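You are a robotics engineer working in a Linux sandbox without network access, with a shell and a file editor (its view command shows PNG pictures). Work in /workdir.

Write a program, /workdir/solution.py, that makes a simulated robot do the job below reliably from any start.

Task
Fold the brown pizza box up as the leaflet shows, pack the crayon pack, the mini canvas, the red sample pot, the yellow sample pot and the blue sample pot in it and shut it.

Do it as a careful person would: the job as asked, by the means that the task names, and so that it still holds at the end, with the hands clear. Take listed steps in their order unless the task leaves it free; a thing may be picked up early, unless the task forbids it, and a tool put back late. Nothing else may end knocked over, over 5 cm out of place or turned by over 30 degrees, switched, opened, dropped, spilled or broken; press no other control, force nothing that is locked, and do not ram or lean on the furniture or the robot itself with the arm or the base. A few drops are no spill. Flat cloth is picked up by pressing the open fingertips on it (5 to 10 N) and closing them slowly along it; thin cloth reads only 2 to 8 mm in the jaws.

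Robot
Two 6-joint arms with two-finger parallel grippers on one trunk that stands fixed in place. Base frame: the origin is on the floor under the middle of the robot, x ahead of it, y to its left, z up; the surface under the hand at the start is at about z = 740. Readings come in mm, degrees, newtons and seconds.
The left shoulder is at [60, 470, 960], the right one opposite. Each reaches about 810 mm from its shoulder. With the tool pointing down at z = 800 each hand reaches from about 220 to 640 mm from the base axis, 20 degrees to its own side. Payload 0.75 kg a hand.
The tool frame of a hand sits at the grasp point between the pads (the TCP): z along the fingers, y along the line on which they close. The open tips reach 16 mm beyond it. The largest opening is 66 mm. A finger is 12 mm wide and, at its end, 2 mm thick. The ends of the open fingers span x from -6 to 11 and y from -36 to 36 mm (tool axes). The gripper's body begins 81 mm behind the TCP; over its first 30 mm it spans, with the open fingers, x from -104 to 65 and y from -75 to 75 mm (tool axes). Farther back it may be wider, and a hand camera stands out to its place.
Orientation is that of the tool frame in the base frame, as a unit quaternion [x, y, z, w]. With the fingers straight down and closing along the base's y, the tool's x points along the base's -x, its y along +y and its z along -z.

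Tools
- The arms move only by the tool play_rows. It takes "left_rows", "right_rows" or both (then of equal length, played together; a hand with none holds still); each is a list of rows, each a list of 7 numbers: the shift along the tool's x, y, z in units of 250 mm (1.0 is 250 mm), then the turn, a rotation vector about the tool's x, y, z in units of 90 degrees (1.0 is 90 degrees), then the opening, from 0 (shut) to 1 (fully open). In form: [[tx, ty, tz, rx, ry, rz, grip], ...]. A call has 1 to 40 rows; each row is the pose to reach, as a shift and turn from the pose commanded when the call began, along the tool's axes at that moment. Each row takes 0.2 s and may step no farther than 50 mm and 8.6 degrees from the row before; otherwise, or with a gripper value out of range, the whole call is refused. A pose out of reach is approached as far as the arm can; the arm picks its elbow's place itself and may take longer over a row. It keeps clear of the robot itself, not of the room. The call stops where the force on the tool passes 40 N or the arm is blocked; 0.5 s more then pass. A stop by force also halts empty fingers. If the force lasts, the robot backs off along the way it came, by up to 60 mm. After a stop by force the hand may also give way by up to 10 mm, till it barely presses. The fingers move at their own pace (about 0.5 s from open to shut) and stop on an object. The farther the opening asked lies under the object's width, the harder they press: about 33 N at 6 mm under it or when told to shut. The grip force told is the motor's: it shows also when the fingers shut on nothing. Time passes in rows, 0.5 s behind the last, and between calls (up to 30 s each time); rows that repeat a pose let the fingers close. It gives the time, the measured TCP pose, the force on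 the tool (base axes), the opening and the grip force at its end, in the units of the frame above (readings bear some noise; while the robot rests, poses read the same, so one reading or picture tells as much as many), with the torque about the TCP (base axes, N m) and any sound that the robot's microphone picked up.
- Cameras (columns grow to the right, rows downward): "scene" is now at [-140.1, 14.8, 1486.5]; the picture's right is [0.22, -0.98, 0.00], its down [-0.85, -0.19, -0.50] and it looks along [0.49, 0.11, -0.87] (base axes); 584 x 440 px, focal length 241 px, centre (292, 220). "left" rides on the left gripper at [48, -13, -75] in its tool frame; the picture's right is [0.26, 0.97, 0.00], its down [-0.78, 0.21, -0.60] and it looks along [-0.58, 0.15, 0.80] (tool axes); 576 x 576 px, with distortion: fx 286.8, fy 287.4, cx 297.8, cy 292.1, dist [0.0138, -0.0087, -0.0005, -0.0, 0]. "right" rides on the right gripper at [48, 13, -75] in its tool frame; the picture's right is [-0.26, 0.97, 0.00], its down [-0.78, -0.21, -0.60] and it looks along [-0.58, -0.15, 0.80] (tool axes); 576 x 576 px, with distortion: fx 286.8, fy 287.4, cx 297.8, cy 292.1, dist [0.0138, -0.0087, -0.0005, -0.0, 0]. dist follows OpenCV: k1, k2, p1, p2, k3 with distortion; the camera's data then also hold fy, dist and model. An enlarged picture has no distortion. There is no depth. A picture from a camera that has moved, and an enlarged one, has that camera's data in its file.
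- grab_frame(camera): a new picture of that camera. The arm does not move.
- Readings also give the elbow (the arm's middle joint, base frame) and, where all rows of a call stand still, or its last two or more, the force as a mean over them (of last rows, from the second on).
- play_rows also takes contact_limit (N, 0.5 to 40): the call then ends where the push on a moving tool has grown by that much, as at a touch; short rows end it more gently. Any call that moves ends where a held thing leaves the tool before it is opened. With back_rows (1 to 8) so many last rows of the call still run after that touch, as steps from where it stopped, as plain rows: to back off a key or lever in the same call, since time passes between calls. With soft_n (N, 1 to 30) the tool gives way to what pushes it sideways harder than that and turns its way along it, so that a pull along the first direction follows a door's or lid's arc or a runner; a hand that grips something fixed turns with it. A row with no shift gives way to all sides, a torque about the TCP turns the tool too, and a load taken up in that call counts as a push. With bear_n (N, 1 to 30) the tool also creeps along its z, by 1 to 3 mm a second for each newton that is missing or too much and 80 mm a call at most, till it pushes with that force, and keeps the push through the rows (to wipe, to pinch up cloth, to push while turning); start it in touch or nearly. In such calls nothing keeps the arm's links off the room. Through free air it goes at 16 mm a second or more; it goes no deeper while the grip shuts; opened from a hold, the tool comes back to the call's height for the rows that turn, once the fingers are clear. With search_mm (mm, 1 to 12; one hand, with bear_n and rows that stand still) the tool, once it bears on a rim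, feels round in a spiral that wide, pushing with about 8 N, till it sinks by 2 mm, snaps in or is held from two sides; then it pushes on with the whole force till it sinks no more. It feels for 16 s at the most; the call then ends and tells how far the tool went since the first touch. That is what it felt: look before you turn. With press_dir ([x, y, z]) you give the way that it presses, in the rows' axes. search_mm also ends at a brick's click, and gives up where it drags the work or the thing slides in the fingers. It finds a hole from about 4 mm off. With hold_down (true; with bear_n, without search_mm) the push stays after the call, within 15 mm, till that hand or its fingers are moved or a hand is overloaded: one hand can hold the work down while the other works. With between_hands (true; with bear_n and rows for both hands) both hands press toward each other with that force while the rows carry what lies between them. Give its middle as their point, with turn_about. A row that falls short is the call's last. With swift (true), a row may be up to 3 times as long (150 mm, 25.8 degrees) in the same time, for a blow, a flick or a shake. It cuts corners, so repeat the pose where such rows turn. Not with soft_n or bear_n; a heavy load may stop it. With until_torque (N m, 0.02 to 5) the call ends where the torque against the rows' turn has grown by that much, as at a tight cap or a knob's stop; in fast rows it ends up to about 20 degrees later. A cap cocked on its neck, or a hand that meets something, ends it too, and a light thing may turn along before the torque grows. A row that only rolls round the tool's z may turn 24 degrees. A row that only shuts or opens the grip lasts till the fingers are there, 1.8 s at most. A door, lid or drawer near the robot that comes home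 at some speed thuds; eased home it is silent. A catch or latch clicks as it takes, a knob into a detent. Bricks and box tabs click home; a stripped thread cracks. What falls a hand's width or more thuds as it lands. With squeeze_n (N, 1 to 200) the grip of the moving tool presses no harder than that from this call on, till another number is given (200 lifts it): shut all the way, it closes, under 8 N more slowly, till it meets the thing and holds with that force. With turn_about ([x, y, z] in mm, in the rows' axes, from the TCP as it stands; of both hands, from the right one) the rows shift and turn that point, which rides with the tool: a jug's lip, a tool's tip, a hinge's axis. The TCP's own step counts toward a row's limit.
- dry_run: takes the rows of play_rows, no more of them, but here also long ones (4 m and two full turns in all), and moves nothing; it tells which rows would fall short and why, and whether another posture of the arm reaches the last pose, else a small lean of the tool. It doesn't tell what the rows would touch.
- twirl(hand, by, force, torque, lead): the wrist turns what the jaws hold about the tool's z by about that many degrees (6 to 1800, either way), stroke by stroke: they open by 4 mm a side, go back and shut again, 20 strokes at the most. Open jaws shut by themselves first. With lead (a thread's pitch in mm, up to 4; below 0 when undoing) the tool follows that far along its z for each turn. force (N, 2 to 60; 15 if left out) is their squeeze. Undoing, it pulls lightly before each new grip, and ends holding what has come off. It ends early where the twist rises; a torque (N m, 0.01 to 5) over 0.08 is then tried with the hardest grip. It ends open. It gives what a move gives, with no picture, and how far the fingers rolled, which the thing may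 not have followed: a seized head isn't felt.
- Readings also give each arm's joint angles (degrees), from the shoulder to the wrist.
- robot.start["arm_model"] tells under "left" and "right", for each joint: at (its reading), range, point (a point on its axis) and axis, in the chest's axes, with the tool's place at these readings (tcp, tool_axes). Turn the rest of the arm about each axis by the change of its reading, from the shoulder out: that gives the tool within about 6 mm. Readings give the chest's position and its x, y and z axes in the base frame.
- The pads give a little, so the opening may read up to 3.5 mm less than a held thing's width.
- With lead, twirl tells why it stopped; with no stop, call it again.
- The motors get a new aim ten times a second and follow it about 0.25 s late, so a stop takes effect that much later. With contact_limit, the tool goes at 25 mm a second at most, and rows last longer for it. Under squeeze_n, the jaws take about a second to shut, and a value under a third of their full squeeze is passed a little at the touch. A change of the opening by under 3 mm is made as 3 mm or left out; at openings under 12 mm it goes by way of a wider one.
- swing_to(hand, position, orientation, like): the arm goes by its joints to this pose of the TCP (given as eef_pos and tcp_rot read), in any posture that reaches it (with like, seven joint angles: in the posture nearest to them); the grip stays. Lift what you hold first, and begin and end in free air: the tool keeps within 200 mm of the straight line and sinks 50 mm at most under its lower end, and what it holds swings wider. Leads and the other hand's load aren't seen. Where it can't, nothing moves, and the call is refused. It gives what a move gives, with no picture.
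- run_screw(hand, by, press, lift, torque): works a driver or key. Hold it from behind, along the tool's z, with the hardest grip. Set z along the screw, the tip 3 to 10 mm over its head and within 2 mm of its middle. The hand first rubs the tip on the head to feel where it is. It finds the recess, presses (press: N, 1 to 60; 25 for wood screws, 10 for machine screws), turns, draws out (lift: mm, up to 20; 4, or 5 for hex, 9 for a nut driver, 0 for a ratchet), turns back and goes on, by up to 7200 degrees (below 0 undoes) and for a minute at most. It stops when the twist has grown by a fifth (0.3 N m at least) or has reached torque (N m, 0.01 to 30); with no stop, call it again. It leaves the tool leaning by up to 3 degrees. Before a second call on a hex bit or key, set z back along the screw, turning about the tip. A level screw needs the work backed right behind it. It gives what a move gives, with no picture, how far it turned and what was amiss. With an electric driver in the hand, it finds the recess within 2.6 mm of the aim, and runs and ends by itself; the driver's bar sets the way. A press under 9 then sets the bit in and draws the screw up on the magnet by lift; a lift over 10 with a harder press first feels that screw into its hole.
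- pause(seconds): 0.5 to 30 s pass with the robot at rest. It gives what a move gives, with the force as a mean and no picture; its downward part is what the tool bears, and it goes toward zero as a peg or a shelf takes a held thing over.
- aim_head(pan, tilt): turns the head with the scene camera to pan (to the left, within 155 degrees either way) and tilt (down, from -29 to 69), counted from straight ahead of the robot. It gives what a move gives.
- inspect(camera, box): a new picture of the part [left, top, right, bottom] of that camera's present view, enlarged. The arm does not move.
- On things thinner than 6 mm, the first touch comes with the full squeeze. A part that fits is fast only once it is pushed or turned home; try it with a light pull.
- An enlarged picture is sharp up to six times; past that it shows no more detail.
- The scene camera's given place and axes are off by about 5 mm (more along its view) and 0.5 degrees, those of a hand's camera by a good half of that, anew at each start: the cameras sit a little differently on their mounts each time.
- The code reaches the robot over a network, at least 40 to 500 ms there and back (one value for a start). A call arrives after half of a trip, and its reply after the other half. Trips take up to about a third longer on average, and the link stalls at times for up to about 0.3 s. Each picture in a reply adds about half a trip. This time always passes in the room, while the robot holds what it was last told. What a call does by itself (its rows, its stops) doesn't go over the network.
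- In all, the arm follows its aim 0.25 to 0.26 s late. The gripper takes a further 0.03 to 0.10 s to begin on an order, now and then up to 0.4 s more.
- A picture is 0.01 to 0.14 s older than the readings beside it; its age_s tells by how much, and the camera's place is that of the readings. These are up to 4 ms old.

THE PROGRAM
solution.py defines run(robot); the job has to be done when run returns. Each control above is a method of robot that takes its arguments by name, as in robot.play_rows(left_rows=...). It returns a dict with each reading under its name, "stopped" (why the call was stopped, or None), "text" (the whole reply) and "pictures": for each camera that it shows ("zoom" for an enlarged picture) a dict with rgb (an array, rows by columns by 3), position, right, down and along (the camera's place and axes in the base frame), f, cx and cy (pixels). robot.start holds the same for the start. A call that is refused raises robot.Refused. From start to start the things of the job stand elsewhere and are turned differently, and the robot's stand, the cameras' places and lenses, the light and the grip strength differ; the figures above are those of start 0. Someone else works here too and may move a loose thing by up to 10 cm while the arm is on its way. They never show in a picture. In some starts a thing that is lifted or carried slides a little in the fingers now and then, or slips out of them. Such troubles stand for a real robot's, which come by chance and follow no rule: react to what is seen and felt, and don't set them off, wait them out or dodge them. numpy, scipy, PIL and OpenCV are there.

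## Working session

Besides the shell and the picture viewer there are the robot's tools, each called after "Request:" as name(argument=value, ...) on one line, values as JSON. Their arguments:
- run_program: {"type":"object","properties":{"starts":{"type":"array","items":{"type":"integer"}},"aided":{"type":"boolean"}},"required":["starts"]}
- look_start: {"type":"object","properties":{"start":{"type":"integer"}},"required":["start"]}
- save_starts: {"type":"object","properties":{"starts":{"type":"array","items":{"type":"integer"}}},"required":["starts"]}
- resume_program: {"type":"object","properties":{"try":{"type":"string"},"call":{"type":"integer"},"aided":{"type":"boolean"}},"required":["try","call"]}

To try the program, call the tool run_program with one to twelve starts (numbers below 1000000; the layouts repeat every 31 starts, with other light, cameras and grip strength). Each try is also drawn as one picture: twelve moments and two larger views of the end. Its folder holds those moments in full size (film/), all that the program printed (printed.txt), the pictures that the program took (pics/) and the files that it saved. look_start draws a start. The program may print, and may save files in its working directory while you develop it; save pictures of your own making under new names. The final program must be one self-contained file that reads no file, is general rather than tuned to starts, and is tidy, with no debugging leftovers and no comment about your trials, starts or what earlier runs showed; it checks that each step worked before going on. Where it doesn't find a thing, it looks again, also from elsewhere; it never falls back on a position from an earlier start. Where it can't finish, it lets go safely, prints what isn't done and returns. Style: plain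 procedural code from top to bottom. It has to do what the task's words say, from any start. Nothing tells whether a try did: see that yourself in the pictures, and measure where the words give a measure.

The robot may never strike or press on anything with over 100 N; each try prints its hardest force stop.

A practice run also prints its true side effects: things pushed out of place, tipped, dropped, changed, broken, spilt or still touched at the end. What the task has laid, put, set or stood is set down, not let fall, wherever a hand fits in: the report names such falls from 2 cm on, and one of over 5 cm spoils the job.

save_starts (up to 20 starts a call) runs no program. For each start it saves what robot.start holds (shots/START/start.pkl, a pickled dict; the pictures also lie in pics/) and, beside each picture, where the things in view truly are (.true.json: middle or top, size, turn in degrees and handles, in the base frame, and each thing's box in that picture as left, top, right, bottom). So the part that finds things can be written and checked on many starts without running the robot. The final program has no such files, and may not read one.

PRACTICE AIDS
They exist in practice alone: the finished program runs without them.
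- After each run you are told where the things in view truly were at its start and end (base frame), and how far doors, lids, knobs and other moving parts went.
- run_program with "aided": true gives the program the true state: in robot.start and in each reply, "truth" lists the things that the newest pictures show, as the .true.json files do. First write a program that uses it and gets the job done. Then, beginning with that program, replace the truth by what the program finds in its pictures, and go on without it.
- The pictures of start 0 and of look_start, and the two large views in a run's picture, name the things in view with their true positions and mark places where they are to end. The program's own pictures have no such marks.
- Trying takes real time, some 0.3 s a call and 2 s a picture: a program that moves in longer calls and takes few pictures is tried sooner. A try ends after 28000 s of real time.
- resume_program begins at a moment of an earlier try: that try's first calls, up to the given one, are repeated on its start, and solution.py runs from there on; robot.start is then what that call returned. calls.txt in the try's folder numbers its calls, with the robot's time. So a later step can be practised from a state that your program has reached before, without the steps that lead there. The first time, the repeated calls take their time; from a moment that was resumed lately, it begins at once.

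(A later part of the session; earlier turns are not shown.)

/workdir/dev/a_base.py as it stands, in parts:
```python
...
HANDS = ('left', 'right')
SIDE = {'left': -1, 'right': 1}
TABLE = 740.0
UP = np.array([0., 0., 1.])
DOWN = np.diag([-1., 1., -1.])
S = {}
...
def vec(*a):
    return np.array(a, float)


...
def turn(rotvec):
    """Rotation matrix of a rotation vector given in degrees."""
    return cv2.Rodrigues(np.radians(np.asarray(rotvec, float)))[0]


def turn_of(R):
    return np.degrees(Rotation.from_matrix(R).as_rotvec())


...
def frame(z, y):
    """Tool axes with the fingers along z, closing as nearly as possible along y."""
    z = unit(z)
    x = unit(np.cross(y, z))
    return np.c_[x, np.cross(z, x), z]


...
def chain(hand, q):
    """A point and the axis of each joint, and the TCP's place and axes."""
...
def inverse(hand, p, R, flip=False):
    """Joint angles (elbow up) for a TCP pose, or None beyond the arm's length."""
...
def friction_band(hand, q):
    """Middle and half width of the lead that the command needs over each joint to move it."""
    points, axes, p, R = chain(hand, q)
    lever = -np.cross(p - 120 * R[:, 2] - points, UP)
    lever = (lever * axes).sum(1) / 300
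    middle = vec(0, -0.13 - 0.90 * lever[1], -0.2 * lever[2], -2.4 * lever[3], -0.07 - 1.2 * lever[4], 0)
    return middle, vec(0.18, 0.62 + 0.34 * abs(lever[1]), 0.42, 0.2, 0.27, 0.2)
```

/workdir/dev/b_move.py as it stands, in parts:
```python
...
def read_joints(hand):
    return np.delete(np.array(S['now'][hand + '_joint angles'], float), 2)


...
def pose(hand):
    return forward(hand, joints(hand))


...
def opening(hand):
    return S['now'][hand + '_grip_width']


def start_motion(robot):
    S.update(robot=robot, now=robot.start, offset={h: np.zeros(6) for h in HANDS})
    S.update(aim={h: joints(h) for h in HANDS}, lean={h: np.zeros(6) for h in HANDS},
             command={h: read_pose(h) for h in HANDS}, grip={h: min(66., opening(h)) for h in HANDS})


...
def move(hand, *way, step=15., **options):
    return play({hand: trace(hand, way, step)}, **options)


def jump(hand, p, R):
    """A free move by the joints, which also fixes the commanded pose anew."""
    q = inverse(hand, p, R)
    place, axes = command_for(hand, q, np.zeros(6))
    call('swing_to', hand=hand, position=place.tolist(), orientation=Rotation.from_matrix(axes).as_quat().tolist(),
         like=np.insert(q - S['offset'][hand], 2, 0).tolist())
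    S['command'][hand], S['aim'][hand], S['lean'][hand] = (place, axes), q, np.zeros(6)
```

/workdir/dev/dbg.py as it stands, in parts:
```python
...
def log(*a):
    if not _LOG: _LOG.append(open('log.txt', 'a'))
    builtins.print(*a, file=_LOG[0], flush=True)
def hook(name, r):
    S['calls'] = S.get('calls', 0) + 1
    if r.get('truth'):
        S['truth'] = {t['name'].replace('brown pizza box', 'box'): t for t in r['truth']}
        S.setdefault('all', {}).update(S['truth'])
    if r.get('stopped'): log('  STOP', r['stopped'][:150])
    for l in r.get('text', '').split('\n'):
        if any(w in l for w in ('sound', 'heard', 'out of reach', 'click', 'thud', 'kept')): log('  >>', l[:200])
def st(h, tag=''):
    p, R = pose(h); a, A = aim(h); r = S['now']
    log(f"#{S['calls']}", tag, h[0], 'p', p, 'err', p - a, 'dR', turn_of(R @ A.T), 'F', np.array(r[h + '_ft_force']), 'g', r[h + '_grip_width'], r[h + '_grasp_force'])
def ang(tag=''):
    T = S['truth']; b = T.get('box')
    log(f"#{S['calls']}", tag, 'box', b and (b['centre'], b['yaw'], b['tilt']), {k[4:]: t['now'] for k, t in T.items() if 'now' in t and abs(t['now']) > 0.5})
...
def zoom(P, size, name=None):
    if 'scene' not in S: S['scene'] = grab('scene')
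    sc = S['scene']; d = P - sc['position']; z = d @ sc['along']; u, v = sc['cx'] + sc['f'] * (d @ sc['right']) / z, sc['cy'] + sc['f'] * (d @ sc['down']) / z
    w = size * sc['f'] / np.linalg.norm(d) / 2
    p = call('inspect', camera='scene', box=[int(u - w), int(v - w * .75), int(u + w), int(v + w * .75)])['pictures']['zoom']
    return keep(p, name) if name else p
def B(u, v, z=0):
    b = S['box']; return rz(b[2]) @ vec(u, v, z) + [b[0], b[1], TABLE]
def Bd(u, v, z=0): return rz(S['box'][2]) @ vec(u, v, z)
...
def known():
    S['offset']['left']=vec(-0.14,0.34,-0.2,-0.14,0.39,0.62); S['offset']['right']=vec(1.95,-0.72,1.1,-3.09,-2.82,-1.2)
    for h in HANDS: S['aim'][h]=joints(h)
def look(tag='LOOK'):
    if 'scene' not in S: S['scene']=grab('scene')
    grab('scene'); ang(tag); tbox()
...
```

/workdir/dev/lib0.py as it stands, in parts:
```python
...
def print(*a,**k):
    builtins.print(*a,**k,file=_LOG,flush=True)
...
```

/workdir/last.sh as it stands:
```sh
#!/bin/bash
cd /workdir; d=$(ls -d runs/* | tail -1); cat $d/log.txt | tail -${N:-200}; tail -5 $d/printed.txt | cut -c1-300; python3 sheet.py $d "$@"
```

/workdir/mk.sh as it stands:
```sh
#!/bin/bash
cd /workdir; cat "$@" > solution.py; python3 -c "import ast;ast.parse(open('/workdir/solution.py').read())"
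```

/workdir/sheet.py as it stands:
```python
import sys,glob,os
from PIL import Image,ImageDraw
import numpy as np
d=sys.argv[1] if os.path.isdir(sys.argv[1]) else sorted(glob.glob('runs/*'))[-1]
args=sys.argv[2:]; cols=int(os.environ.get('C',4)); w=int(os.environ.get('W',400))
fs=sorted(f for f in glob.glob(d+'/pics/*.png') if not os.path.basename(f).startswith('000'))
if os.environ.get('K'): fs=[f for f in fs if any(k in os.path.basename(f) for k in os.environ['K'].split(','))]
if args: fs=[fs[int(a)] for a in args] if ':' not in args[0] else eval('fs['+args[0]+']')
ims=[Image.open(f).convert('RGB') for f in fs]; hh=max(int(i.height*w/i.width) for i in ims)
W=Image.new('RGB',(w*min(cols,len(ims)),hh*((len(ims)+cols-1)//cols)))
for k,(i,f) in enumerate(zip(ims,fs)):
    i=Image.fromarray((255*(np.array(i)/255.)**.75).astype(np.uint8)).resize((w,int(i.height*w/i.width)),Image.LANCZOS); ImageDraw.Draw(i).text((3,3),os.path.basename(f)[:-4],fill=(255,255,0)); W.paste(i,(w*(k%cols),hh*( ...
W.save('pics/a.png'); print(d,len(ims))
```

```bash
cd /workdir && K=zoom W=600 ./last.sh
```

```text
#8 LOOK box ([372.0, 116.0, 741.0], -9.0, 0) {}
#10 down l p [491.  112.9 755.5] err [ 1.1 -1.7  9.5] dR [-0.2 -0.3 -0.4] F [-2.2  1.5  8.3] g 66.0 0.1
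#11 close l p [487.5 112.4 755.2] err [ 1.3 -2.8  9.2] dR [-0.5 -0.8  0.1] F [-0.9  0.9  3. ] g 43.1 0.6
#11  box ([381.0, 112.0, 741.0], -9.0, 0) {}
#12 tilt l p [470.4 117.8 756. ] err [ 2.3 -0.2  0.4] dR [-0.  -0.2 -0.3] F [ 1.9 -0.3 -0.8] g 0.0 13.0
#12  box ([390.0, 111.0, 741.0], -8.0, 0) {}
#13 pinch tilt l p [466.  119.  751.3] err [3.3 0.1 2. ] dR [-0.2 -0.5 -0.1] F [ 0.9 -0.4  1. ] g 0.0 13.1
#13  box ([389.0, 111.0, 741.0], -8.0, 0) {}
#14 released box ([388.0, 111.0, 741.0], -8.0, 0) {}
#15 down l p [466.5 116.3 758.3] err [ 2.7 -2.4 13. ] dR [-0.6 -0.8 -0.3] F [-2.3  2.2 11.1] g 66.0 0.0
#16 tilt l p [450.7 116.8 774.8] err [ 3.5 -4.5 14.3] dR [-1.2 -1.1 -0.1] F [0.8 1.1 7.3] g 65.1 0.1
#16  box ([392.0, 107.0, 741.0], -8.0, 0) {}
#17 over l p [438.7 121.  759.1] err [ 8.9 -3.  13.5] dR [-0.7 -1.7 -0.2] F [2.5 0.6 8.4] g 18.6 0.0
#17  box ([394.0, 108.0, 741.0], -8.0, 0) {}
#20 LOOK box ([388.0, 108.0, 741.0], -8.0, 0) {'right side': 0.6}
#23 down l p [277.1 138.5 756. ] err [ 2.2 -2.6 10. ] dR [-0.7 -0.4  0.6] F [-3.5  7.1 13.6] g 65.4 0.0
#24 close l p [281.6 135.8 755.9] err [ 3.1 -4.7  9.9] dR [-0.8 -0.6  0.6] F [-3.   1.7 15.2] g 57.7 6.6
#24  box ([392.0, 102.0, 741.0], -8.0, 0) {'right side': 0.6}
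#25 tilt l p [303.6 136.6 761.3] err [-0.9 -0.3  0.3] dR [-0.1 -0.1  0.1] F [ 3.1 -2.5 -0.6] g 14.9 0.1
#25  box ([385.0, 102.0, 741.0], -8.0, 0) {'right side': 0.6}
#26 open box ([388.0, 101.0, 741.0], -8.0, 0) {'left side': 0.6, 'left back ear': 0.6}
#27  box ([390.0, 100.0, 741.0], -8.0, 0) {'left side': 0.6, 'left back ear': 0.6}
#28 close l p [283.7 133.6 755.5] err [-0.6 -6.2  9.5] dR [-1.1 -0.7 -0.3] F [-3.9  0.   9.4] g 60.5 9.1
#28  box ([392.0, 99.0, 741.0], -8.0, 0) {'left side': 0.9, 'left back ear': 0.6}
#29 tilt l p [307.6 134.1 767.6] err [ 0.4 -2.4  5.5] dR [-0.5 -0.3 -0.1] F [-1.9  2.2  0.8] g 39.1 0.0
#29  box ([398.0, 99.0, 741.0], -8.0, 0) {'left side': 20.2, 'left back ear': 0.6}
#30 open box ([409.0, 96.0, 741.0], -7.0, 0) {'left side': 10.5, 'left back ear': 0.6}
#31  box ([409.0, 96.0, 741.0], -7.0, 0) {'left side': 8.9, 'left back ear': 0.6}
#32 close l p [293.7 131.4 755.6] err [ 2.9 -7.4  9.6] dR [-1.2 -0.8 -0.8] F [ 0.7 -1.4 10.2] g 46.2 9.1
#32  box ([411.0, 96.0, 745.0], -7.0, 2) {'left side': 3.9, 'left back ear': 0.6, 'back wall': 0.7, 'left lid wing': 0.6}
#33 tilt l p [315.3 130.3 771.1] err [ 0.2 -5.1 14.3] dR [-1.4 -0.1 -0.2] F [-6.6  4.3 12.6] g 44.6 8.7
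#33  box ([411.0, 95.0, 741.0], -7.0, 0) {'left side': 50.4, 'left back ear': 0.6, 'left lid wing': 0.6}
#34 open box ([411.0, 96.0, 741.0], -7.0, 0) {'left side': 20.7, 'left back ear': 0.6, 'left lid wing': 0.6}
#35  box ([411.0, 96.0, 741.0], -7.0, 0) {'left side': 19.3, 'left back ear': 0.6, 'left lid wing': 0.6}
#36 close l p [298.3 131.2 755.5] err [ 2.3 -6.9  9.5] dR [-1.1 -0.8 -0.4] F [-1.8 -1.3 12.1] g 47.4 7.9
#36  box ([411.0, 96.0, 741.0], -7.0, 0) {'left side': 18.2, 'left back ear': 0.6, 'left lid wing': 0.6}
#37 tilt l p [319.2 130.5 768.8] err [-0.6 -4.2 11.6] dR [-0.7  0.2  0.1] F [-2.7  2.5 13.8] g 45.0 8.8
#37  box ([411.0, 95.0, 741.0], -7.0, 0) {'left side': 68.1, 'left back ear': 0.6, 'left lid wing': 0.6}
#38 open box ([414.0, 94.0, 741.0], -7.0, 0) {'left side': 32.0, 'left back ear': 0.6, 'left lid wing': 0.6}
#39  box ([414.0, 95.0, 741.0], -7.0, 0) {'left side': 32.0, 'left back ear': 0.6, 'left lid wing': 0.6}
#40 pinch tilt l p [326.9 126.  771.5] err [ 0.3 -7.8 22.2] dR [-1.3  0.3  0.1] F [-5.4  6.  24.4] g 35.0 13.5
#40  box ([418.0, 90.0, 741.0], -7.0, 0) {'left side': 74.2, 'left back ear': 0.6, 'left lid wing': 0.6}
#41 released box ([419.0, 88.0, 741.0], -7.0, 0) {'left side': 42.2, 'left back ear': 0.6, 'left lid wing': 0.6}
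#42 down l p [327.7 131.3 757.2] err [ 2.2 -2.6 11.9] dR [-0.6 -0.6  0.4] F [-4.4  4.  16. ] g 64.8 0.1
#43 tilt l p [345.8 129.5 773. ] err [ 3.7 -2.1 12.5] dR [-0.8 -0.5  0.6] F [-2.2  4.  11.4] g 64.8 0.0
#43  box ([423.0, 85.0, 741.0], -6.0, 0) {'left side': 66.8, 'left back ear': 0.6, 'left lid wing': 0.6}
#44 over l p [359.7 125.4 756.6] err [-1.3 -3.5 12.2] dR [-0.3  0.3 -0.2] F [-4.1  3.5 12.7] g 14.6 0.1
#44  box ([441.0, 80.0, 741.0], -7.0, 0) {'left side': 40.4, 'left back ear': 0.6, 'left lid wing': 0.6}
  STOP stopped in row 2 (left hand): the force on the tool passed its limit at 40 N (the readings are from after the stop); the commanded pose is now the mea
#47 LOOK box ([458.0, 73.0, 741.0], -7.0, 0) {'left side': 40.3, 'left lid wing': 0.6}
runs/014_start1 2
```

```bash
cd /workdir && cat > dev/f1.py <<'EOF'
sin=lambda a:np.sin(np.radians(a)); cos=lambda a:np.cos(np.radians(a))
def tip(p,R,side,g):
    """TCP pose and opening that put one fingertip at p."""
    return p-R@vec(3,side*g/2,16),R,g
def drag(h,goal,at=(0,30)):
    R=frame(-UP,Bd(0,1)); c=B(*at)
    jump(h,c+50*UP,R); move(h,(c+25*UP,R,0),(c+4*UP,R,0),step=8)
    d=vec(goal[0]-S['box'][0],goal[1]-S['box'][1],0)
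    move(h,(c+4*UP+d*1.04,R,0),step=8); move(h,(c+d+60*UP,R,0)); look()
def fold_flap(h,where,L,s,over=None,top=45,press=11):
    for attempt in range(4):
        H,n=where()
        R0=frame(-UP,s*n); ax=np.cross(UP,n)
        def at(phi,g,d,z=-press): return tip(H+d*n+z*UP,turn(ax*phi)@R0,s,g)
        d=min(14,(66-L)/2+1); roll=-2.
        jump(h,*at(0,66,d,45)[:2]); move(h,at(roll,66,d,12),at(roll,66,d),step=6,squeeze_n=200); st(h,'down')
        got=turn_of(pose(h)[1]@R0.T)@ax; log('roll',got); roll+=1.3*(-1.7-got)
        move(h,at(roll,66,d),*[at(roll,d+L,d)[:2]+(0,)]*3,squeeze_n=7); st(h,'close'); ang(); log('roll',turn_of(pose(h)[1]@R0.T)@ax)
        g=opening(h)
        if g>L+1:
            move(h,at(top+3,g-3,d)[:2]+(0,),step=12); st(h,'tilt'); ang()
            if opening(h)>L-9: break
        move(h,(None,None,66),squeeze_n=200); move(h,at(0,66,d,40)); look('RETRY')
    move(h,at(top+3,66,d),squeeze_n=200,step=6); ang('open'); move(h,at(0,66,d),at(0,66,d,1),step=12); st(h); ang()
    p=at(0,66,d,1)[0]
    move(h,*[(p,R0,0)]*4,squeeze_n=12); st(h,'close'); ang()
    for k in range(1,7):
        move(h,(p+4*k*UP,R0,0),step=1,rest=False); st(h,'rise'); ang()
        if opening(h)<4: break
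    z=pose(h)[0][2]-16-TABLE
    H=H+((pose(h)[0]-H)@n)*n
    def held(phi,g,up=0): R=turn(ax*phi)@R0; return tip(H+UP-R[:,2]*(z+up),R,0,g)
    move(h,held(top/2,0),held(top,0),step=12,squeeze_n=25); st(h,'pinch tilt'); ang()
    move(h,held(top,12),held(0,12),at(0,66,33,8),step=12,squeeze_n=200); ang('released')
    if over:
        d=42
        move(h,at(0,66,d,8),at(4,66,d,-press-3),step=6); st(h,'down')
        move(h,at(40,66,d,-press-3),step=12); st(h,'tilt'); ang()
        move(h,at(40,over,d,-press-3),step=2.5); st(h,'over'); ang()
        move(h,at(40,60,d,-press-3),at(0,66,33,8),step=10)
    move(h,at(0,66,33,70)); look()
EOF
cat > dev/e7.py <<'EOF'
def run(robot):
    start_motion(robot); hook('',robot.start); known(); look()
    h='left'
    fold_flap(h,lambda:(B(91,20),Bd(-1,0)),51.3,-1,over=20)
    zoom(B(0,0,20),450)
    fold_flap(h,lambda:(B(-91,20),Bd(1,0)),51.3,1,over=16)
    zoom(B(0,0,20),450)
EOF
./mk.sh dev/a_base.py dev/b_move.py dev/dbg.py dev/f1.py dev/e7.py; head -9 runs/014_start1/calls.txt
```

```text
1 1.5 s swing_to
2 3.2 s swing_to
3 5.6 s play_rows
4 8.3 s play_rows
5 10.1 s play_rows
6 10.2 s grab_frame
7 10.3 s grab_frame
8 12.4 s swing_to
9 15.4 s play_rows
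```

Request:
resume_program(try="runs/014_start1", call=7, aided=true)

```text
start 1: the program ran to its end; ended at 153 s after 77 calls; force stops 0; side effects: none; picture: runs/015_start1/film.png
truly, at the start (base frame, mm): brown pizza box middle [380.0, 59.0, 741.0], turned -8.0 degrees; crayon pack middle [418.0, -220.0, 748.0], turned -6.0 degrees; brown pizza box inside top [380.0, 60.0, 742.0], turned -8.0 degrees; mini canvas middle [317.0, -277.0, 748.0], turned -21.0 degrees; red sample pot middle [566.0, -125.0, 749.0], turned -114.0 degrees; yellow sample pot middle [537.0, -236.0, 749.0], turned -144.0 degrees; blue sample pot middle [608.0, -263.0, 749.0], turned -45.0 degrees; brown pizza box front wall middle [362.0, -61.0, 741.0], turned to -0.0 degrees (shut 90.0, open 0.0); brown pizza box left side middle [264.0, 76.0, 741.0], turned to -0.0 degrees (shut 90.0, open 0.0); brown pizza box wall top middle [358.0, -89.0, 741.0], turned to -0.0 degrees (shut 90.0, open 0.0); brown pizza box left front ear middle [246.0, -44.0, 741.0], turned to -0.0 degrees (shut 90.0, open 0.0); brown pizza box right side middle [495.0, 42.0, 741.0], turned to 0.0 degrees (shut 90.0, open 0.0); brown pizza box inner wall middle [354.0, -116.0, 741.0], turned to -0.0 degrees (shut 90.0, open 0.0); brown pizza box back wall middle [397.0, 178.0, 741.0], turned to -0.0 degrees (shut 90.0, open 0.0); brown pizza box right front ear middle [477.0, -78.0, 741.0], turned to -0.0 degrees (shut 90.0, open 0.0); brown pizza box left back ear middle [282.0, 195.0, 741.0], turned to 0.0 degrees (shut 90.0, open 0.0)
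truly, at the end (base frame, mm): brown pizza box middle [346.0, 116.0, 741.0], turned -11.0 degrees; crayon pack middle [418.0, -220.0, 748.0], turned -6.0 degrees; brown pizza box inside top [346.0, 117.0, 742.0], turned -11.0 degrees; mini canvas middle [317.0, -277.0, 748.0], turned -21.0 degrees; red sample pot middle [566.0, -125.0, 749.0], turned -114.0 degrees; yellow sample pot middle [537.0, -236.0, 749.0], turned -144.0 degrees; blue sample pot middle [608.0, -263.0, 749.0], turned -45.0 degrees; brown pizza box left side middle [231.0, 139.0, 741.0], turned to 0.3 degrees (shut 90.0, open 0.0); brown pizza box left back ear middle [254.0, 256.0, 741.0], turned to 0.2 degrees (shut 90.0, open 0.0); brown pizza box left front ear middle [208.0, 19.0, 741.0], turned to -0.1 degrees (shut 90.0, open 0.0); brown pizza box back wall middle [369.0, 235.0, 741.0], turned to 0.0 degrees (shut 90.0, open 0.0); brown pizza box front wall middle [323.0, -2.0, 741.0], turned to 0.2 degrees (shut 90.0, open 0.0); brown pizza box wall top middle [317.0, -30.0, 741.0], turned to -0.0 degrees (shut 90.0, open 0.0); brown pizza box left lid wing middle [285.0, 374.0, 741.0], turned to 0.0 degrees (shut 90.0, open 0.0); brown pizza box inner wall middle [312.0, -58.0, 741.0], turned to -0.0 degrees (shut 90.0, open 0.0); brown pizza box right side middle [461.0, 94.0, 741.0], turned to 0.4 degrees (shut 90.0, open 0.0)
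truly, parts that move: brown pizza box front wall turns from 90 (shut) to 0 (open) degrees: -0 at the start, -0 to 0.3 on the way, 0.2 at the end; brown pizza box left side turns from 90 (shut) to 0 (open) degrees: -0 at the start, -0 to 0.3 on the way, 0.3 at the end; brown pizza box wall top turns from 90 (shut) to 0 (open) degrees: -0 at the start, -0 to -0 on the way, -0 at the end; brown pizza box left front ear turns from 90 (shut) to 0 (open) degrees: -0 at the start, -0.1 to -0 on the way, -0.1 at the end; brown pizza box right side turns from 90 (shut) to 0 (open) degrees: 0 at the start, 0 to 1 on the way, 0.4 at the end; brown pizza box inner wall turns from 90 (shut) to 0 (open) degrees: -0 at the start, -0 to -0 on the way, -0 at the end; brown pizza box back wall turns from 90 (shut) to 0 (open) degrees: -0 at the start, -0 to 0.1 on the way, 0 at the end; brown pizza box right front ear turns from 90 (shut) to 0 (open) degrees: -0 at the start, -0 to 0.5 on the way, 0.5 at the end
```

```bash
cd /workdir && K=zoom W=600 ./last.sh
```

```text
#3 LOOK box ([372.0, 116.0, 741.0], -9.0, 0) {}
#5 down l p [491.8 113.1 753.9] err [ 2.3 -1.5 10.1] dR [-0.4 -0.6  0.1] F [ 3.1 -1.8  9.9] g 66.0 0.2
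roll -1.3382082682085723
#6 close l p [489.7 113.1 755. ] err [ 3.3 -2.  11.3] dR [-0.8 -1.  -0. ] F [-3.5  3.5  1.3] g 47.7 1.4
#6  box ([370.0, 117.0, 741.0], -10.0, 0) {'right side': 0.7}
roll -1.347228800025923
#9 RETRY box ([364.0, 119.0, 741.0], -10.0, 0) {}
#11 down l p [482.1 114.4 754.2] err [ 0.7 -1.2 10.4] dR [-0.2 -0.3  0.7] F [-4.8  3.  11.7] g 64.5 0.0
roll -1.724836024978238
#12 close l p [481.6 114.  754.8] err [ 3.4 -2.1 10.8] dR [-0.8 -1.1  0.2] F [-2.4  3.1  2.7] g 48.0 3.4
#12  box ([362.0, 119.0, 741.0], -10.0, 0) {'right side': 1.0}
roll -0.7189179001362019
#15 RETRY box ([349.0, 122.0, 741.0], -10.0, 0) {}
#17 down l p [469.7 116.2 754.6] err [ 3.3 -2.3 10.8] dR [-0.5 -0.7  0. ] F [-3.6  1.7 10.6] g 66.0 1.4
roll -1.1946850907286761
#18 close l p [467.8 116.2 754.7] err [ 4.4 -2.9 11.1] dR [-0.9 -1.1  0. ] F [-4.6  3.1  2.4] g 48.7 0.9
#18  box ([348.0, 121.0, 741.0], -10.0, 0) {'right side': 0.9}
roll -1.371943294058702
#21 RETRY box ([342.0, 122.0, 741.0], -10.0, 0) {}
#23 down l p [462.7 116.5 754.4] err [ 3.3 -2.1 10.5] dR [-0.7 -0.6 -0.3] F [ 2.9 -1.6  9.5] g 66.0 0.2
roll -1.280164111525397
#24 close l p [461.5 115.9 754.9] err [ 5.1 -3.2 11.2] dR [-0.9 -1.2  0. ] F [ 2.4 -0.9  3.9] g 52.1 4.8
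#24  box ([344.0, 121.0, 741.0], -11.0, 0) {'right side': 0.8}
roll -1.1538558733358715
#27 RETRY box ([341.0, 121.0, 741.0], -11.0, 0) {'right side': 1.0}
#28 open box ([346.0, 118.0, 741.0], -11.0, 0) {'right side': 1.0}
#29  l p [460.  118.8 760.2] err [1.1 0.2 3.2] dR [-0.2 -0.6  0. ] F [ 0.8 -0.5 -0.2] g 66.0 0.0
#29  box ([345.0, 118.0, 741.0], -11.0, 0) {'right side': 1.0}
#30 close l p [460.3 118.1 760.6] err [ 1.5 -0.5  3.6] dR [-0.3 -0.5 -0. ] F [-2.1  2.7  0.9] g 0.0 0.0
#30  box ([345.0, 118.0, 741.0], -11.0, 0) {'right side': 1.0}
#31 rise l p [458.3 120.  761.5] err [-0.6  1.3  0.5] dR [ 0.2  0.1 -0. ] F [-0.4  1.5 -1.8] g 0.0 0.1
#31  box ([345.0, 118.0, 741.0], -11.0, 0) {'right side': 1.0}
#32 pinch tilt l p [443.9 122.6 756. ] err [ 0.8  1.1 -0.2] dR [ 0.2  0.1 -0.1] F [-0.4  1.5  0. ] g 0.0 0.0
#32  box ([345.0, 118.0, 741.0], -11.0, 0) {'right side': 1.0}
#33 released box ([344.0, 118.0, 741.0], -11.0, 0) {}
#34 down l p [451.2 117.7 758.2] err [ 3.2 -2.9 13.9] dR [-0.6 -0.8 -0.2] F [-2.1  1.6 15.4] g 66.0 1.5
#35 tilt l p [435.6 118.8 774.9] err [ 4.2 -4.7 15.4] dR [-1.2 -1.4 -0.1] F [-2.3  1.9  7.2] g 65.1 0.0
#35  box ([348.0, 115.0, 741.0], -11.0, 0) {}
#36 over l p [423.  122.7 759.5] err [ 8.9 -3.8 14.8] dR [-0.7 -1.8 -0.1] F [0.8 2.5 9.4] g 18.3 0.1
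#36  box ([351.0, 116.0, 741.0], -11.0, 0) {}
#39 LOOK box ([346.0, 116.0, 741.0], -11.0, 0) {'right back ear': 0.6}
  >> left hand out of reach, approached as far as the arm can: row 1 (row 1: the arm would meet the robot's body; short by 9.0 mm and 1.0 degrees)
#42 down l p [235.9 156.6 794.8] err [ 0.7  1.7 50.9] dR [0.8 1.9 0.1] F [ 1.7 -3.2 -1.1] g 66.0 0.0
roll -0.012466232741436913
#43 close l p [237.9 156.7 792.5] err [ 0.1  2.4 49.7] dR [1.  2.3 0.1] F [ 2.3 -2.1 -1.7] g 47.1 0.1
#43  box ([346.0, 116.0, 741.0], -11.0, 0) {}
roll -1.7556435046358116
#46 RETRY box ([346.0, 116.0, 741.0], -11.0, 0) {}
  >> left hand out of reach, approached as far as the arm can: row 1 (row 1: the arm would meet the robot's body; short by 8.0 mm and 1.0 degrees)
#48 down l p [237.9 152.3 802.1] err [ 2.7 -2.5 58.3] dR [-0.5  1.7  0. ] F [ 0.2 -0.5  1.7] g 66.0 0.1
roll -0.43067697234807295
#49 close l p [239.8 154.  797. ] err [ 1.9 -0.3 53.9] dR [0.3 1.7 0.1] F [ 0.7 -0.8  0. ] g 41.9 0.1
#49  box ([346.0, 116.0, 741.0], -11.0, 0) {}
roll -1.9416900436131945
#52 RETRY box ([346.0, 116.0, 741.0], -11.0, 0) {}
  >> left hand out of reach, approached as far as the arm can: row 1 (row 1: the arm would meet the robot's body; short by 7.0 mm and 1.0 degrees)
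#54 down l p [238.1 153.8 800.6] err [ 2.9 -1.1 56.7] dR [0.1 1.7 0.3] F [-0.7  1.8  1.3] g 66.0 0.0
roll -0.31073438282887283
  >> left hand out of reach, approached as far as the arm can: row 1 (row 1: the arm would meet the robot's body; short by 5.0 mm and 2.0 degrees)
#55 close l p [237.2 154.1 800.2] err [-0.7 -0.2 57.2] dR [0.5 3.5 0.2] F [-0.4  1.5  1.8] g 66.0 0.1
#55  box ([346.0, 116.0, 741.0], -11.0, 0) {}
roll -0.2460456358642896
#56 tilt l p [256.4 153.9 814.4] err [-2.7  3.7 51.3] dR [ 1.1  3.7 -0.2] F [-3.3  2.3  0.7] g 21.1 0.1
#56  box ([346.0, 116.0, 741.0], -11.0, 0) {}
#59 RETRY box ([346.0, 116.0, 741.0], -11.0, 0) {}
  >> left hand out of reach, approached as far as the arm can: row 1 (row 1: the arm would meet the robot's body; short by 8.0 mm and 1.0 degrees)
#61 down l p [237.3 153.5 802.3] err [ 2.1 -1.3 58.5] dR [-0.4  1.5  0.2] F [ 0.5 -1.1  1.1] g 65.7 0.0
roll -0.5810636613751049
#62 close l p [238.5 153.7 797.6] err [ 0.5 -0.6 54.4] dR [ 0.2  1.7 -0.2] F [-0.2  0.1  1.3] g 41.9 0.2
#62  box ([346.0, 116.0, 741.0], -11.0, 0) {}
roll -1.7289917339296252
#65 RETRY box ([346.0, 116.0, 741.0], -11.0, 0) {}
#66 open box ([346.0, 116.0, 741.0], -11.0, 0) {}
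#67  l p [235.3 156.1 808.4] err [-0.4  1.3 51.4] dR [ 0.6  1.7 -0.1] F [ 1.  -1.9  0.5] g 65.7 0.2
#67  box ([346.0, 116.0, 741.0], -11.0, 0) {}
#68 close l p [235.  155.9 808.4] err [-0.7  1.1 51.4] dR [0.7 1.7 0.1] F [-0.4  0.7  0.1] g 0.0 0.1
#68  box ([346.0, 116.0, 741.0], -11.0, 0) {}
#69 rise l p [233.5 157.3 810.7] err [-2.2  2.5 49.7] dR [ 1.1  2.1 -0. ] F [ 0.5 -0.2 -2.3] g 0.0 0.0
#69  box ([346.0, 116.0, 741.0], -11.0, 0) {}
#70 pinch tilt l p [282.4 146.6 841.2] err [ 0.2  0.9 50.2] dR [0.6 2.  0. ] F [-1.4  1.3 -0.6] g 0.0 0.1
#70  box ([346.0, 116.0, 741.0], -11.0, 0) {'right back ear': 0.6}
#71 released box ([346.0, 116.0, 741.0], -11.0, 0) {}
#72 down l p [241.5 156.2 795.6] err [-1.7  2.9 51.4] dR [ 1.1  2.  -0.1] F [-0.4  0.4 -0.6] g 66.0 0.1
#73 tilt l p [258.1 151.6 809.4] err [-1.6  1.5 49.9] dR [ 0.8  2.  -0.2] F [-1.  -0.1  0.3] g 66.0 0.0
#73  box ([346.0, 116.0, 741.0], -11.0, 0) {}
#74 over l p [278.  148.  793.2] err [-0.4  1.5 49.8] dR [0.8 1.8 0. ] F [-3.1  2.5  0.6] g 16.1 0.2
#74  box ([346.0, 116.0, 741.0], -11.0, 0) {'right back ear': 0.6}
#77 LOOK box ([346.0, 116.0, 741.0], -11.0, 0) {}
runs/015_start1 2
```

```bash
cd /workdir && ls runs/*/L.pkl && cat > dev/t8.py <<'EOF'
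exec(open('dev/a_base.py').read())
import pickle,glob
np.set_printoptions(precision=2,suppress=True,linewidth=200)
for f in sorted(glob.glob('runs/*/L.pkl')):
  L=pickle.load(open(f,'rb'))
  for h in HANDS:
    X=[];T=[];Q=[]
    for r in L:
        if r['h']!=h or 'M' not in r or r['qc'] is None: continue
        pts,ax,p,R=chain(h,r['q'])
        tau=(ax*(np.cross(p-pts,np.array(r['F']))/1000+np.array(r['M']))).sum(1)
        mid,half=friction_band(h,r['q'])
        X.append(r['qc']-r['q']-mid); T.append(tau)
    X=np.array(X);T=np.array(T)
    if not len(X): continue
    print(f,h,len(X))
    for j in range(6):
        ok=abs(X[:,j])<3
        a=np.polyfit(X[ok,j],T[ok,j],1); c=np.corrcoef(X[ok,j],T[ok,j])[0,1]
        print(j,'K Nm/deg',a.round(3),'Nm/rad',round(a[0]*57.3,1),'corr',round(c,2),'sd',X[ok,j].std().round(2),T[ok,j].std().round(3))
EOF
python3 dev/t8.py
```

```text
runs/007_start1/L.pkl
runs/008_start16/L.pkl
runs/007_start1/L.pkl left 133
0 K Nm/deg [-0.01 -0.01] Nm/rad -0.5 corr -0.0 sd 0.1 0.274
1 K Nm/deg [-1.79  0.02] Nm/rad -102.3 corr -0.69 sd 0.93 2.429
2 K Nm/deg [-3.48 -0.25] Nm/rad -199.2 corr -0.8 sd 0.4 1.721
3 K Nm/deg [-0.04 -0.  ] Nm/rad -2.5 corr -0.13 sd 0.23 0.078
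4 K Nm/deg [-1.74  0.09] Nm/rad -99.5 corr -0.83 sd 0.53 1.096
5 K Nm/deg [-0.03 -0.01] Nm/rad -1.4 corr -0.26 sd 0.31 0.03
runs/007_start1/L.pkl right 133
0 K Nm/deg [-0.09 -0.01] Nm/rad -5.3 corr -0.03 sd 0.1 0.284
1 K Nm/deg [-1.29 -0.02] Nm/rad -74.1 corr -0.6 sd 0.95 2.054
2 K Nm/deg [-3.02 -0.49] Nm/rad -172.9 corr -0.8 sd 0.44 1.666
3 K Nm/deg [-0.04 -0.  ] Nm/rad -2.5 corr -0.12 sd 0.22 0.076
4 K Nm/deg [-1.54  0.17] Nm/rad -88.4 corr -0.7 sd 0.48 1.07
5 K Nm/deg [-0.02 -0.01] Nm/rad -1.3 corr -0.22 sd 0.3 0.033
runs/008_start16/L.pkl left 122
0 K Nm/deg [-0.24 -0.01] Nm/rad -14.0 corr -0.13 sd 0.18 0.336
1 K Nm/deg [-0.39  0.26] Nm/rad -22.4 corr -0.62 sd 1.1 0.7
2 K Nm/deg [-2.1  -0.18] Nm/rad -120.6 corr -0.75 sd 0.39 1.077
3 K Nm/deg [-0.06  0.01] Nm/rad -3.3 corr -0.16 sd 0.28 0.101
4 K Nm/deg [-0.02 -0.11] Nm/rad -1.2 corr -0.01 sd 0.3 0.723
5 K Nm/deg [-0. -0.] Nm/rad -0.1 corr -0.02 sd 0.34 0.028
runs/008_start16/L.pkl right 122
0 K Nm/deg [-0.61 -0.01] Nm/rad -35.2 corr -0.28 sd 0.17 0.378
1 K Nm/deg [-0.3   0.34] Nm/rad -17.1 corr -0.39 sd 1.11 0.849
2 K Nm/deg [-2.27  0.15] Nm/rad -130.3 corr -0.85 sd 0.53 1.418
3 K Nm/deg [-0.14 -0.  ] Nm/rad -7.8 corr -0.2 sd 0.23 0.155
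4 K Nm/deg [0.08 0.03] Nm/rad 4.7 corr 0.03 sd 0.29 0.969
5 K Nm/deg [-0.01  0.  ] Nm/rad -0.8 corr -0.14 sd 0.28 0.027
```

```bash
cd /workdir && cat > dev/e8.py <<'EOF'
def run(robot):
    start_motion(robot); hook('',robot.start); known(); look(); L=[]; rng=np.random.default_rng(0)
    def rec(h):
        L.append(dict(h=h,qc=inverse(h,*S['command'][h]),q=read_joints(h),F=S['now'][h+'_ft_force'],M=S['now'][h+'_moment'])); pickle.dump(L,open('L.pkl','wb'))
    for h,c,R in(('left',B(0,40),frame(-UP,Bd(1,0))),('left',B(-40,150),frame(Bd(-.5,0,-1),Bd(1,0))),('right',B(0,-70),frame(Bd(0,.5,-1),Bd(1,0))),('right',B(0,-170),frame(Bd(-.3,0,-1),Bd(0,1)))):
        jump(h,*tip(c+40*UP,R,0,0)[:2]); move(h,tip(c+10*UP,R,0,0)); rec(h)
        for d in(5,12,20,28):
            move(h,tip(c-d*UP,R,0,0),step=5); rec(h); st(h,d)
        for k in range(14):
            move(h,tip(c-rng.uniform(14,28)*UP+vec(*rng.uniform(-9,9,2),0),R,0,0),step=5); rec(h)
        move(h,tip(c+80*UP,R,0,0)); look(); jump(h,vec(300,-400*SIDE[h],1000),DOWN)
EOF
./mk.sh dev/a_base.py dev/b_move.py dev/dbg.py dev/f1.py dev/e8.py
```

```text
(no output)
```

Request:
resume_program(try="runs/014_start1", call=7, aided=true)

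```text
start 1: the program ran to its end; ended at 156 s after 94 calls; force stops 4, the hardest at 49 N; side effects: none; picture: runs/016_start1/film.png
truly, at the start (base frame, mm): brown pizza box middle [380.0, 59.0, 741.0], turned -8.0 degrees; crayon pack middle [418.0, -220.0, 748.0], turned -6.0 degrees; brown pizza box inside top [380.0, 60.0, 742.0], turned -8.0 degrees; mini canvas middle [317.0, -277.0, 748.0], turned -21.0 degrees; red sample pot middle [566.0, -125.0, 749.0], turned -114.0 degrees; yellow sample pot middle [537.0, -236.0, 749.0], turned -144.0 degrees; blue sample pot middle [608.0, -263.0, 749.0], turned -45.0 degrees; brown pizza box front wall middle [362.0, -61.0, 741.0], turned to -0.0 degrees (shut 90.0, open 0.0); brown pizza box left side middle [264.0, 76.0, 741.0], turned to -0.0 degrees (shut 90.0, open 0.0); brown pizza box wall top middle [358.0, -89.0, 741.0], turned to -0.0 degrees (shut 90.0, open 0.0); brown pizza box left front ear middle [246.0, -44.0, 741.0], turned to -0.0 degrees (shut 90.0, open 0.0); brown pizza box right side middle [495.0, 42.0, 741.0], turned to 0.0 degrees (shut 90.0, open 0.0); brown pizza box inner wall middle [354.0, -116.0, 741.0], turned to -0.0 degrees (shut 90.0, open 0.0); brown pizza box back wall middle [397.0, 178.0, 741.0], turned to -0.0 degrees (shut 90.0, open 0.0); brown pizza box right front ear middle [477.0, -78.0, 741.0], turned to -0.0 degrees (shut 90.0, open 0.0); brown pizza box left back ear middle [282.0, 195.0, 741.0], turned to 0.0 degrees (shut 90.0, open 0.0)
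truly, at the end (base frame, mm): brown pizza box middle [405.0, 126.0, 741.0], turned -11.0 degrees; crayon pack middle [418.0, -220.0, 748.0], turned -6.0 degrees; brown pizza box inside top [406.0, 127.0, 742.0], turned -11.0 degrees; mini canvas middle [317.0, -277.0, 748.0], turned -21.0 degrees; red sample pot middle [566.0, -125.0, 749.0], turned -114.0 degrees; yellow sample pot middle [537.0, -236.0, 749.0], turned -144.0 degrees; blue sample pot middle [608.0, -263.0, 749.0], turned -45.0 degrees; brown pizza box left lid wing middle [345.0, 384.0, 741.0], turned to 1.1 degrees (shut 90.0, open 0.0); brown pizza box left back ear middle [313.0, 266.0, 741.0], turned to 0.3 degrees (shut 90.0, open 0.0); brown pizza box lid middle [450.0, 359.0, 741.0], turned to 0.0 degrees (shut 90.0, open 0.0); brown pizza box lid flap middle [472.0, 470.0, 741.0], turned to 0.2 degrees (shut 90.0, open 0.0); brown pizza box back wall middle [428.0, 244.0, 741.0], turned to -0.0 degrees (shut 90.0, open 0.0); brown pizza box left side middle [290.0, 148.0, 741.0], turned to 0.3 degrees (shut 90.0, open 0.0); brown pizza box right lid wing middle [557.0, 343.0, 741.0], turned to 0.4 degrees (shut 90.0, open 0.0); brown pizza box right back ear middle [543.0, 222.0, 741.0], turned to 0.3 degrees (shut 90.0, open 0.0); brown pizza box inner wall middle [372.0, -48.0, 741.0], turned to 0.1 degrees (shut 90.0, open 0.0)
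truly, parts that move: brown pizza box front wall turns from 90 (shut) to 0 (open) degrees: -0 at the start, -0.1 to 0.3 on the way, -0 at the end; brown pizza box left side turns from 90 (shut) to 0 (open) degrees: -0 at the start, -0 to 0.3 on the way, 0.3 at the end; brown pizza box wall top turns from 90 (shut) to 0 (open) degrees: -0 at the start, -0.6 to -0 on the way, -0.1 at the end; brown pizza box left front ear turns from 90 (shut) to 0 (open) degrees: -0 at the start, -0 to 0.7 on the way, 0.3 at the end; brown pizza box right side turns from 90 (shut) to 0 (open) degrees: 0 at the start, 0 to 0.4 on the way, 0.4 at the end; brown pizza box inner wall turns from 90 (shut) to 0 (open) degrees: -0 at the start, -0 to 0.7 on the way, 0.1 at the end; brown pizza box back wall turns from 90 (shut) to 0 (open) degrees: -0 at the start, -0.3 to 0.3 on the way, -0 at the end; brown pizza box right front ear turns from 90 (shut) to 0 (open) degrees: -0 at the start, -0 to 0.3 on the way, 0.3 at the end
```

```bash
cd /workdir && cat runs/016*/log.txt; sed -i "s#runs/\*/L.pkl#runs/016*/L.pkl#; s/<3$/<9/" dev/t8.py; python3 dev/t8.py
```

```text
#3 LOOK box ([372.0, 116.0, 741.0], -9.0, 0) {}
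#6 5 l p [378.3 151.1 755.8] err [ 0.6 -1.4  4.8] dR [-0.2 -0.2 -0.1] F [-3.4  2.5  5.5] g 0.0 25.7
#7 12 l p [380.6 148.9 755.4] err [ 2.8 -3.6 11.4] dR [-0.6 -0.6 -0.1] F [-4.5  2.9 15.6] g 0.0 25.4
#8 20 l p [382.3 147.2 755. ] err [ 4.5 -5.4 19. ] dR [-1.  -1.1 -0.1] F [-7.8  4.8 23.1] g 0.0 25.7
#9 28 l p [385.5 144.  755.5] err [ 7.7 -8.6 27.5] dR [-1.7 -1.8 -0.1] F [-8.5  6.5 29.7] g 0.0 25.7
  STOP stopped in row 4 (left hand): the force on the tool passed its limit at 40 N (the readings are from after the stop); the commanded pose is now the mea
#25 LOOK box ([385.0, 113.0, 741.0], -9.0, 0) {}
#29 5 l p [362.4 266.8 753.9] err [-0.2  0.5  4.6] dR [0.1 0.  0.1] F [-3.7  3.6  7.9] g 0.0 0.1
#30 12 l p [363.2 266.8 753.4] err [ 0.6  0.4 11.1] dR [-0.1 -0.   0.2] F [-9.6  6.5 16.3] g 0.0 0.1
#31 20 l p [364.1 266.3 753.5] err [ 1.5 -0.  19.1] dR [-0.2 -0.2  0.1] F [-12.7   9.2  29.7] g 0.0 0.0
  STOP stopped in row 3 (left hand): the force on the tool passed its limit at 44 N (the readings are from after the stop); the commanded pose is now the mea
#32 28 l p [363.4 266.2 754.3] err [0. 0. 0.] dR [0. 0. 0.] F [-1.6  1.2  6.3] g 0.0 0.0
  STOP stopped in row 7 (left hand): the force on the tool passed its limit at 44 N (the readings are from after the stop); the commanded pose is now the mea
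  STOP stopped in row 7 (left hand): the force on the tool passed its limit at 49 N (the readings are from after the stop); the commanded pose is now the mea
#48 LOOK box ([394.0, 110.0, 741.0], -9.0, 0) {'left lid wing': 1.2}
#52 5 r p [361.5  40.1 757.6] err [2.  2.9 9.6] dR [ 1.1 -0.5  0. ] F [-1.1 -0.5  4.6] g 0.0 26.0
#53 12 r p [362.7  43.2 757.6] err [ 3.2  6.1 16.7] dR [ 1.7 -0.9 -0.1] F [-0.4 -0.5 10. ] g 0.0 25.7
#54 20 r p [365.   45.7 757.4] err [ 5.5  8.6 24.4] dR [ 2.3 -1.4 -0.2] F [-1.9 -5.2 13.1] g 0.0 25.3
#55 28 r p [367.   49.6 757.3] err [ 7.4 12.5 32.4] dR [ 3.  -1.7 -0.3] F [-3.9 -5.  18.5] g 0.0 26.0
#71 LOOK box ([400.0, 116.0, 741.0], -10.0, 0) {'left lid wing': 1.1}
#75 5 r p [354.7 -50.5 758.7] err [1.9 2.6 9.2] dR [ 0.9 -0.1 -0.2] F [-0.1 -3.  12.3] g 0.0 26.1
#76 12 r p [355.6 -49.1 759. ] err [ 2.8  4.  16.5] dR [ 1.3 -0.4 -0.1] F [-6.8 -8.  11.2] g 0.0 25.4
#77 20 r p [358.3 -45.8 758.6] err [ 5.5  7.3 24.2] dR [ 1.9 -0.9 -0.2] F [-3.8 -6.1 21.8] g 0.0 25.7
#78 28 r p [358.9 -43.9 758.6] err [ 6.1  9.2 32.1] dR [ 2.5 -1.  -0.2] F [-10.5 -11.8  24.5] g 0.0 26.0
#94 LOOK box ([405.0, 126.0, 741.0], -11.0, 0) {'left lid wing': 1.1}
runs/016_start1/L.pkl left 38
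0 K Nm/deg [-2.48  0.  ] Nm/rad -141.9 corr -0.95 sd 0.4 1.051
1 K Nm/deg [-2.79  0.69] Nm/rad -159.6 corr -0.84 sd 0.9 2.992
2 K Nm/deg [-5.17  0.07] Nm/rad -296.0 corr -0.77 sd 0.31 2.039
3 K Nm/deg [-1.04  0.07] Nm/rad -59.6 corr -0.86 sd 0.38 0.451
4 K Nm/deg [-2.06  0.61] Nm/rad -118.3 corr -0.91 sd 0.63 1.433
5 K Nm/deg [-0.06  0.02] Nm/rad -3.4 corr -0.28 sd 0.23 0.048
runs/016_start1/L.pkl right 38
0 K Nm/deg [-2.48  0.03] Nm/rad -142.2 corr -0.94 sd 0.43 1.146
1 K Nm/deg [-3.3   0.18] Nm/rad -189.3 corr -0.88 sd 0.75 2.807
2 K Nm/deg [-3.33 -1.24] Nm/rad -190.9 corr -0.58 sd 0.33 1.907
3 K Nm/deg [-1.13 -0.09] Nm/rad -64.5 corr -0.85 sd 0.3 0.395
4 K Nm/deg [-2.33  0.26] Nm/rad -133.2 corr -0.93 sd 0.63 1.583
5 K Nm/deg [-0.   -0.01] Nm/rad -0.1 corr -0.01 sd 0.19 0.034
```

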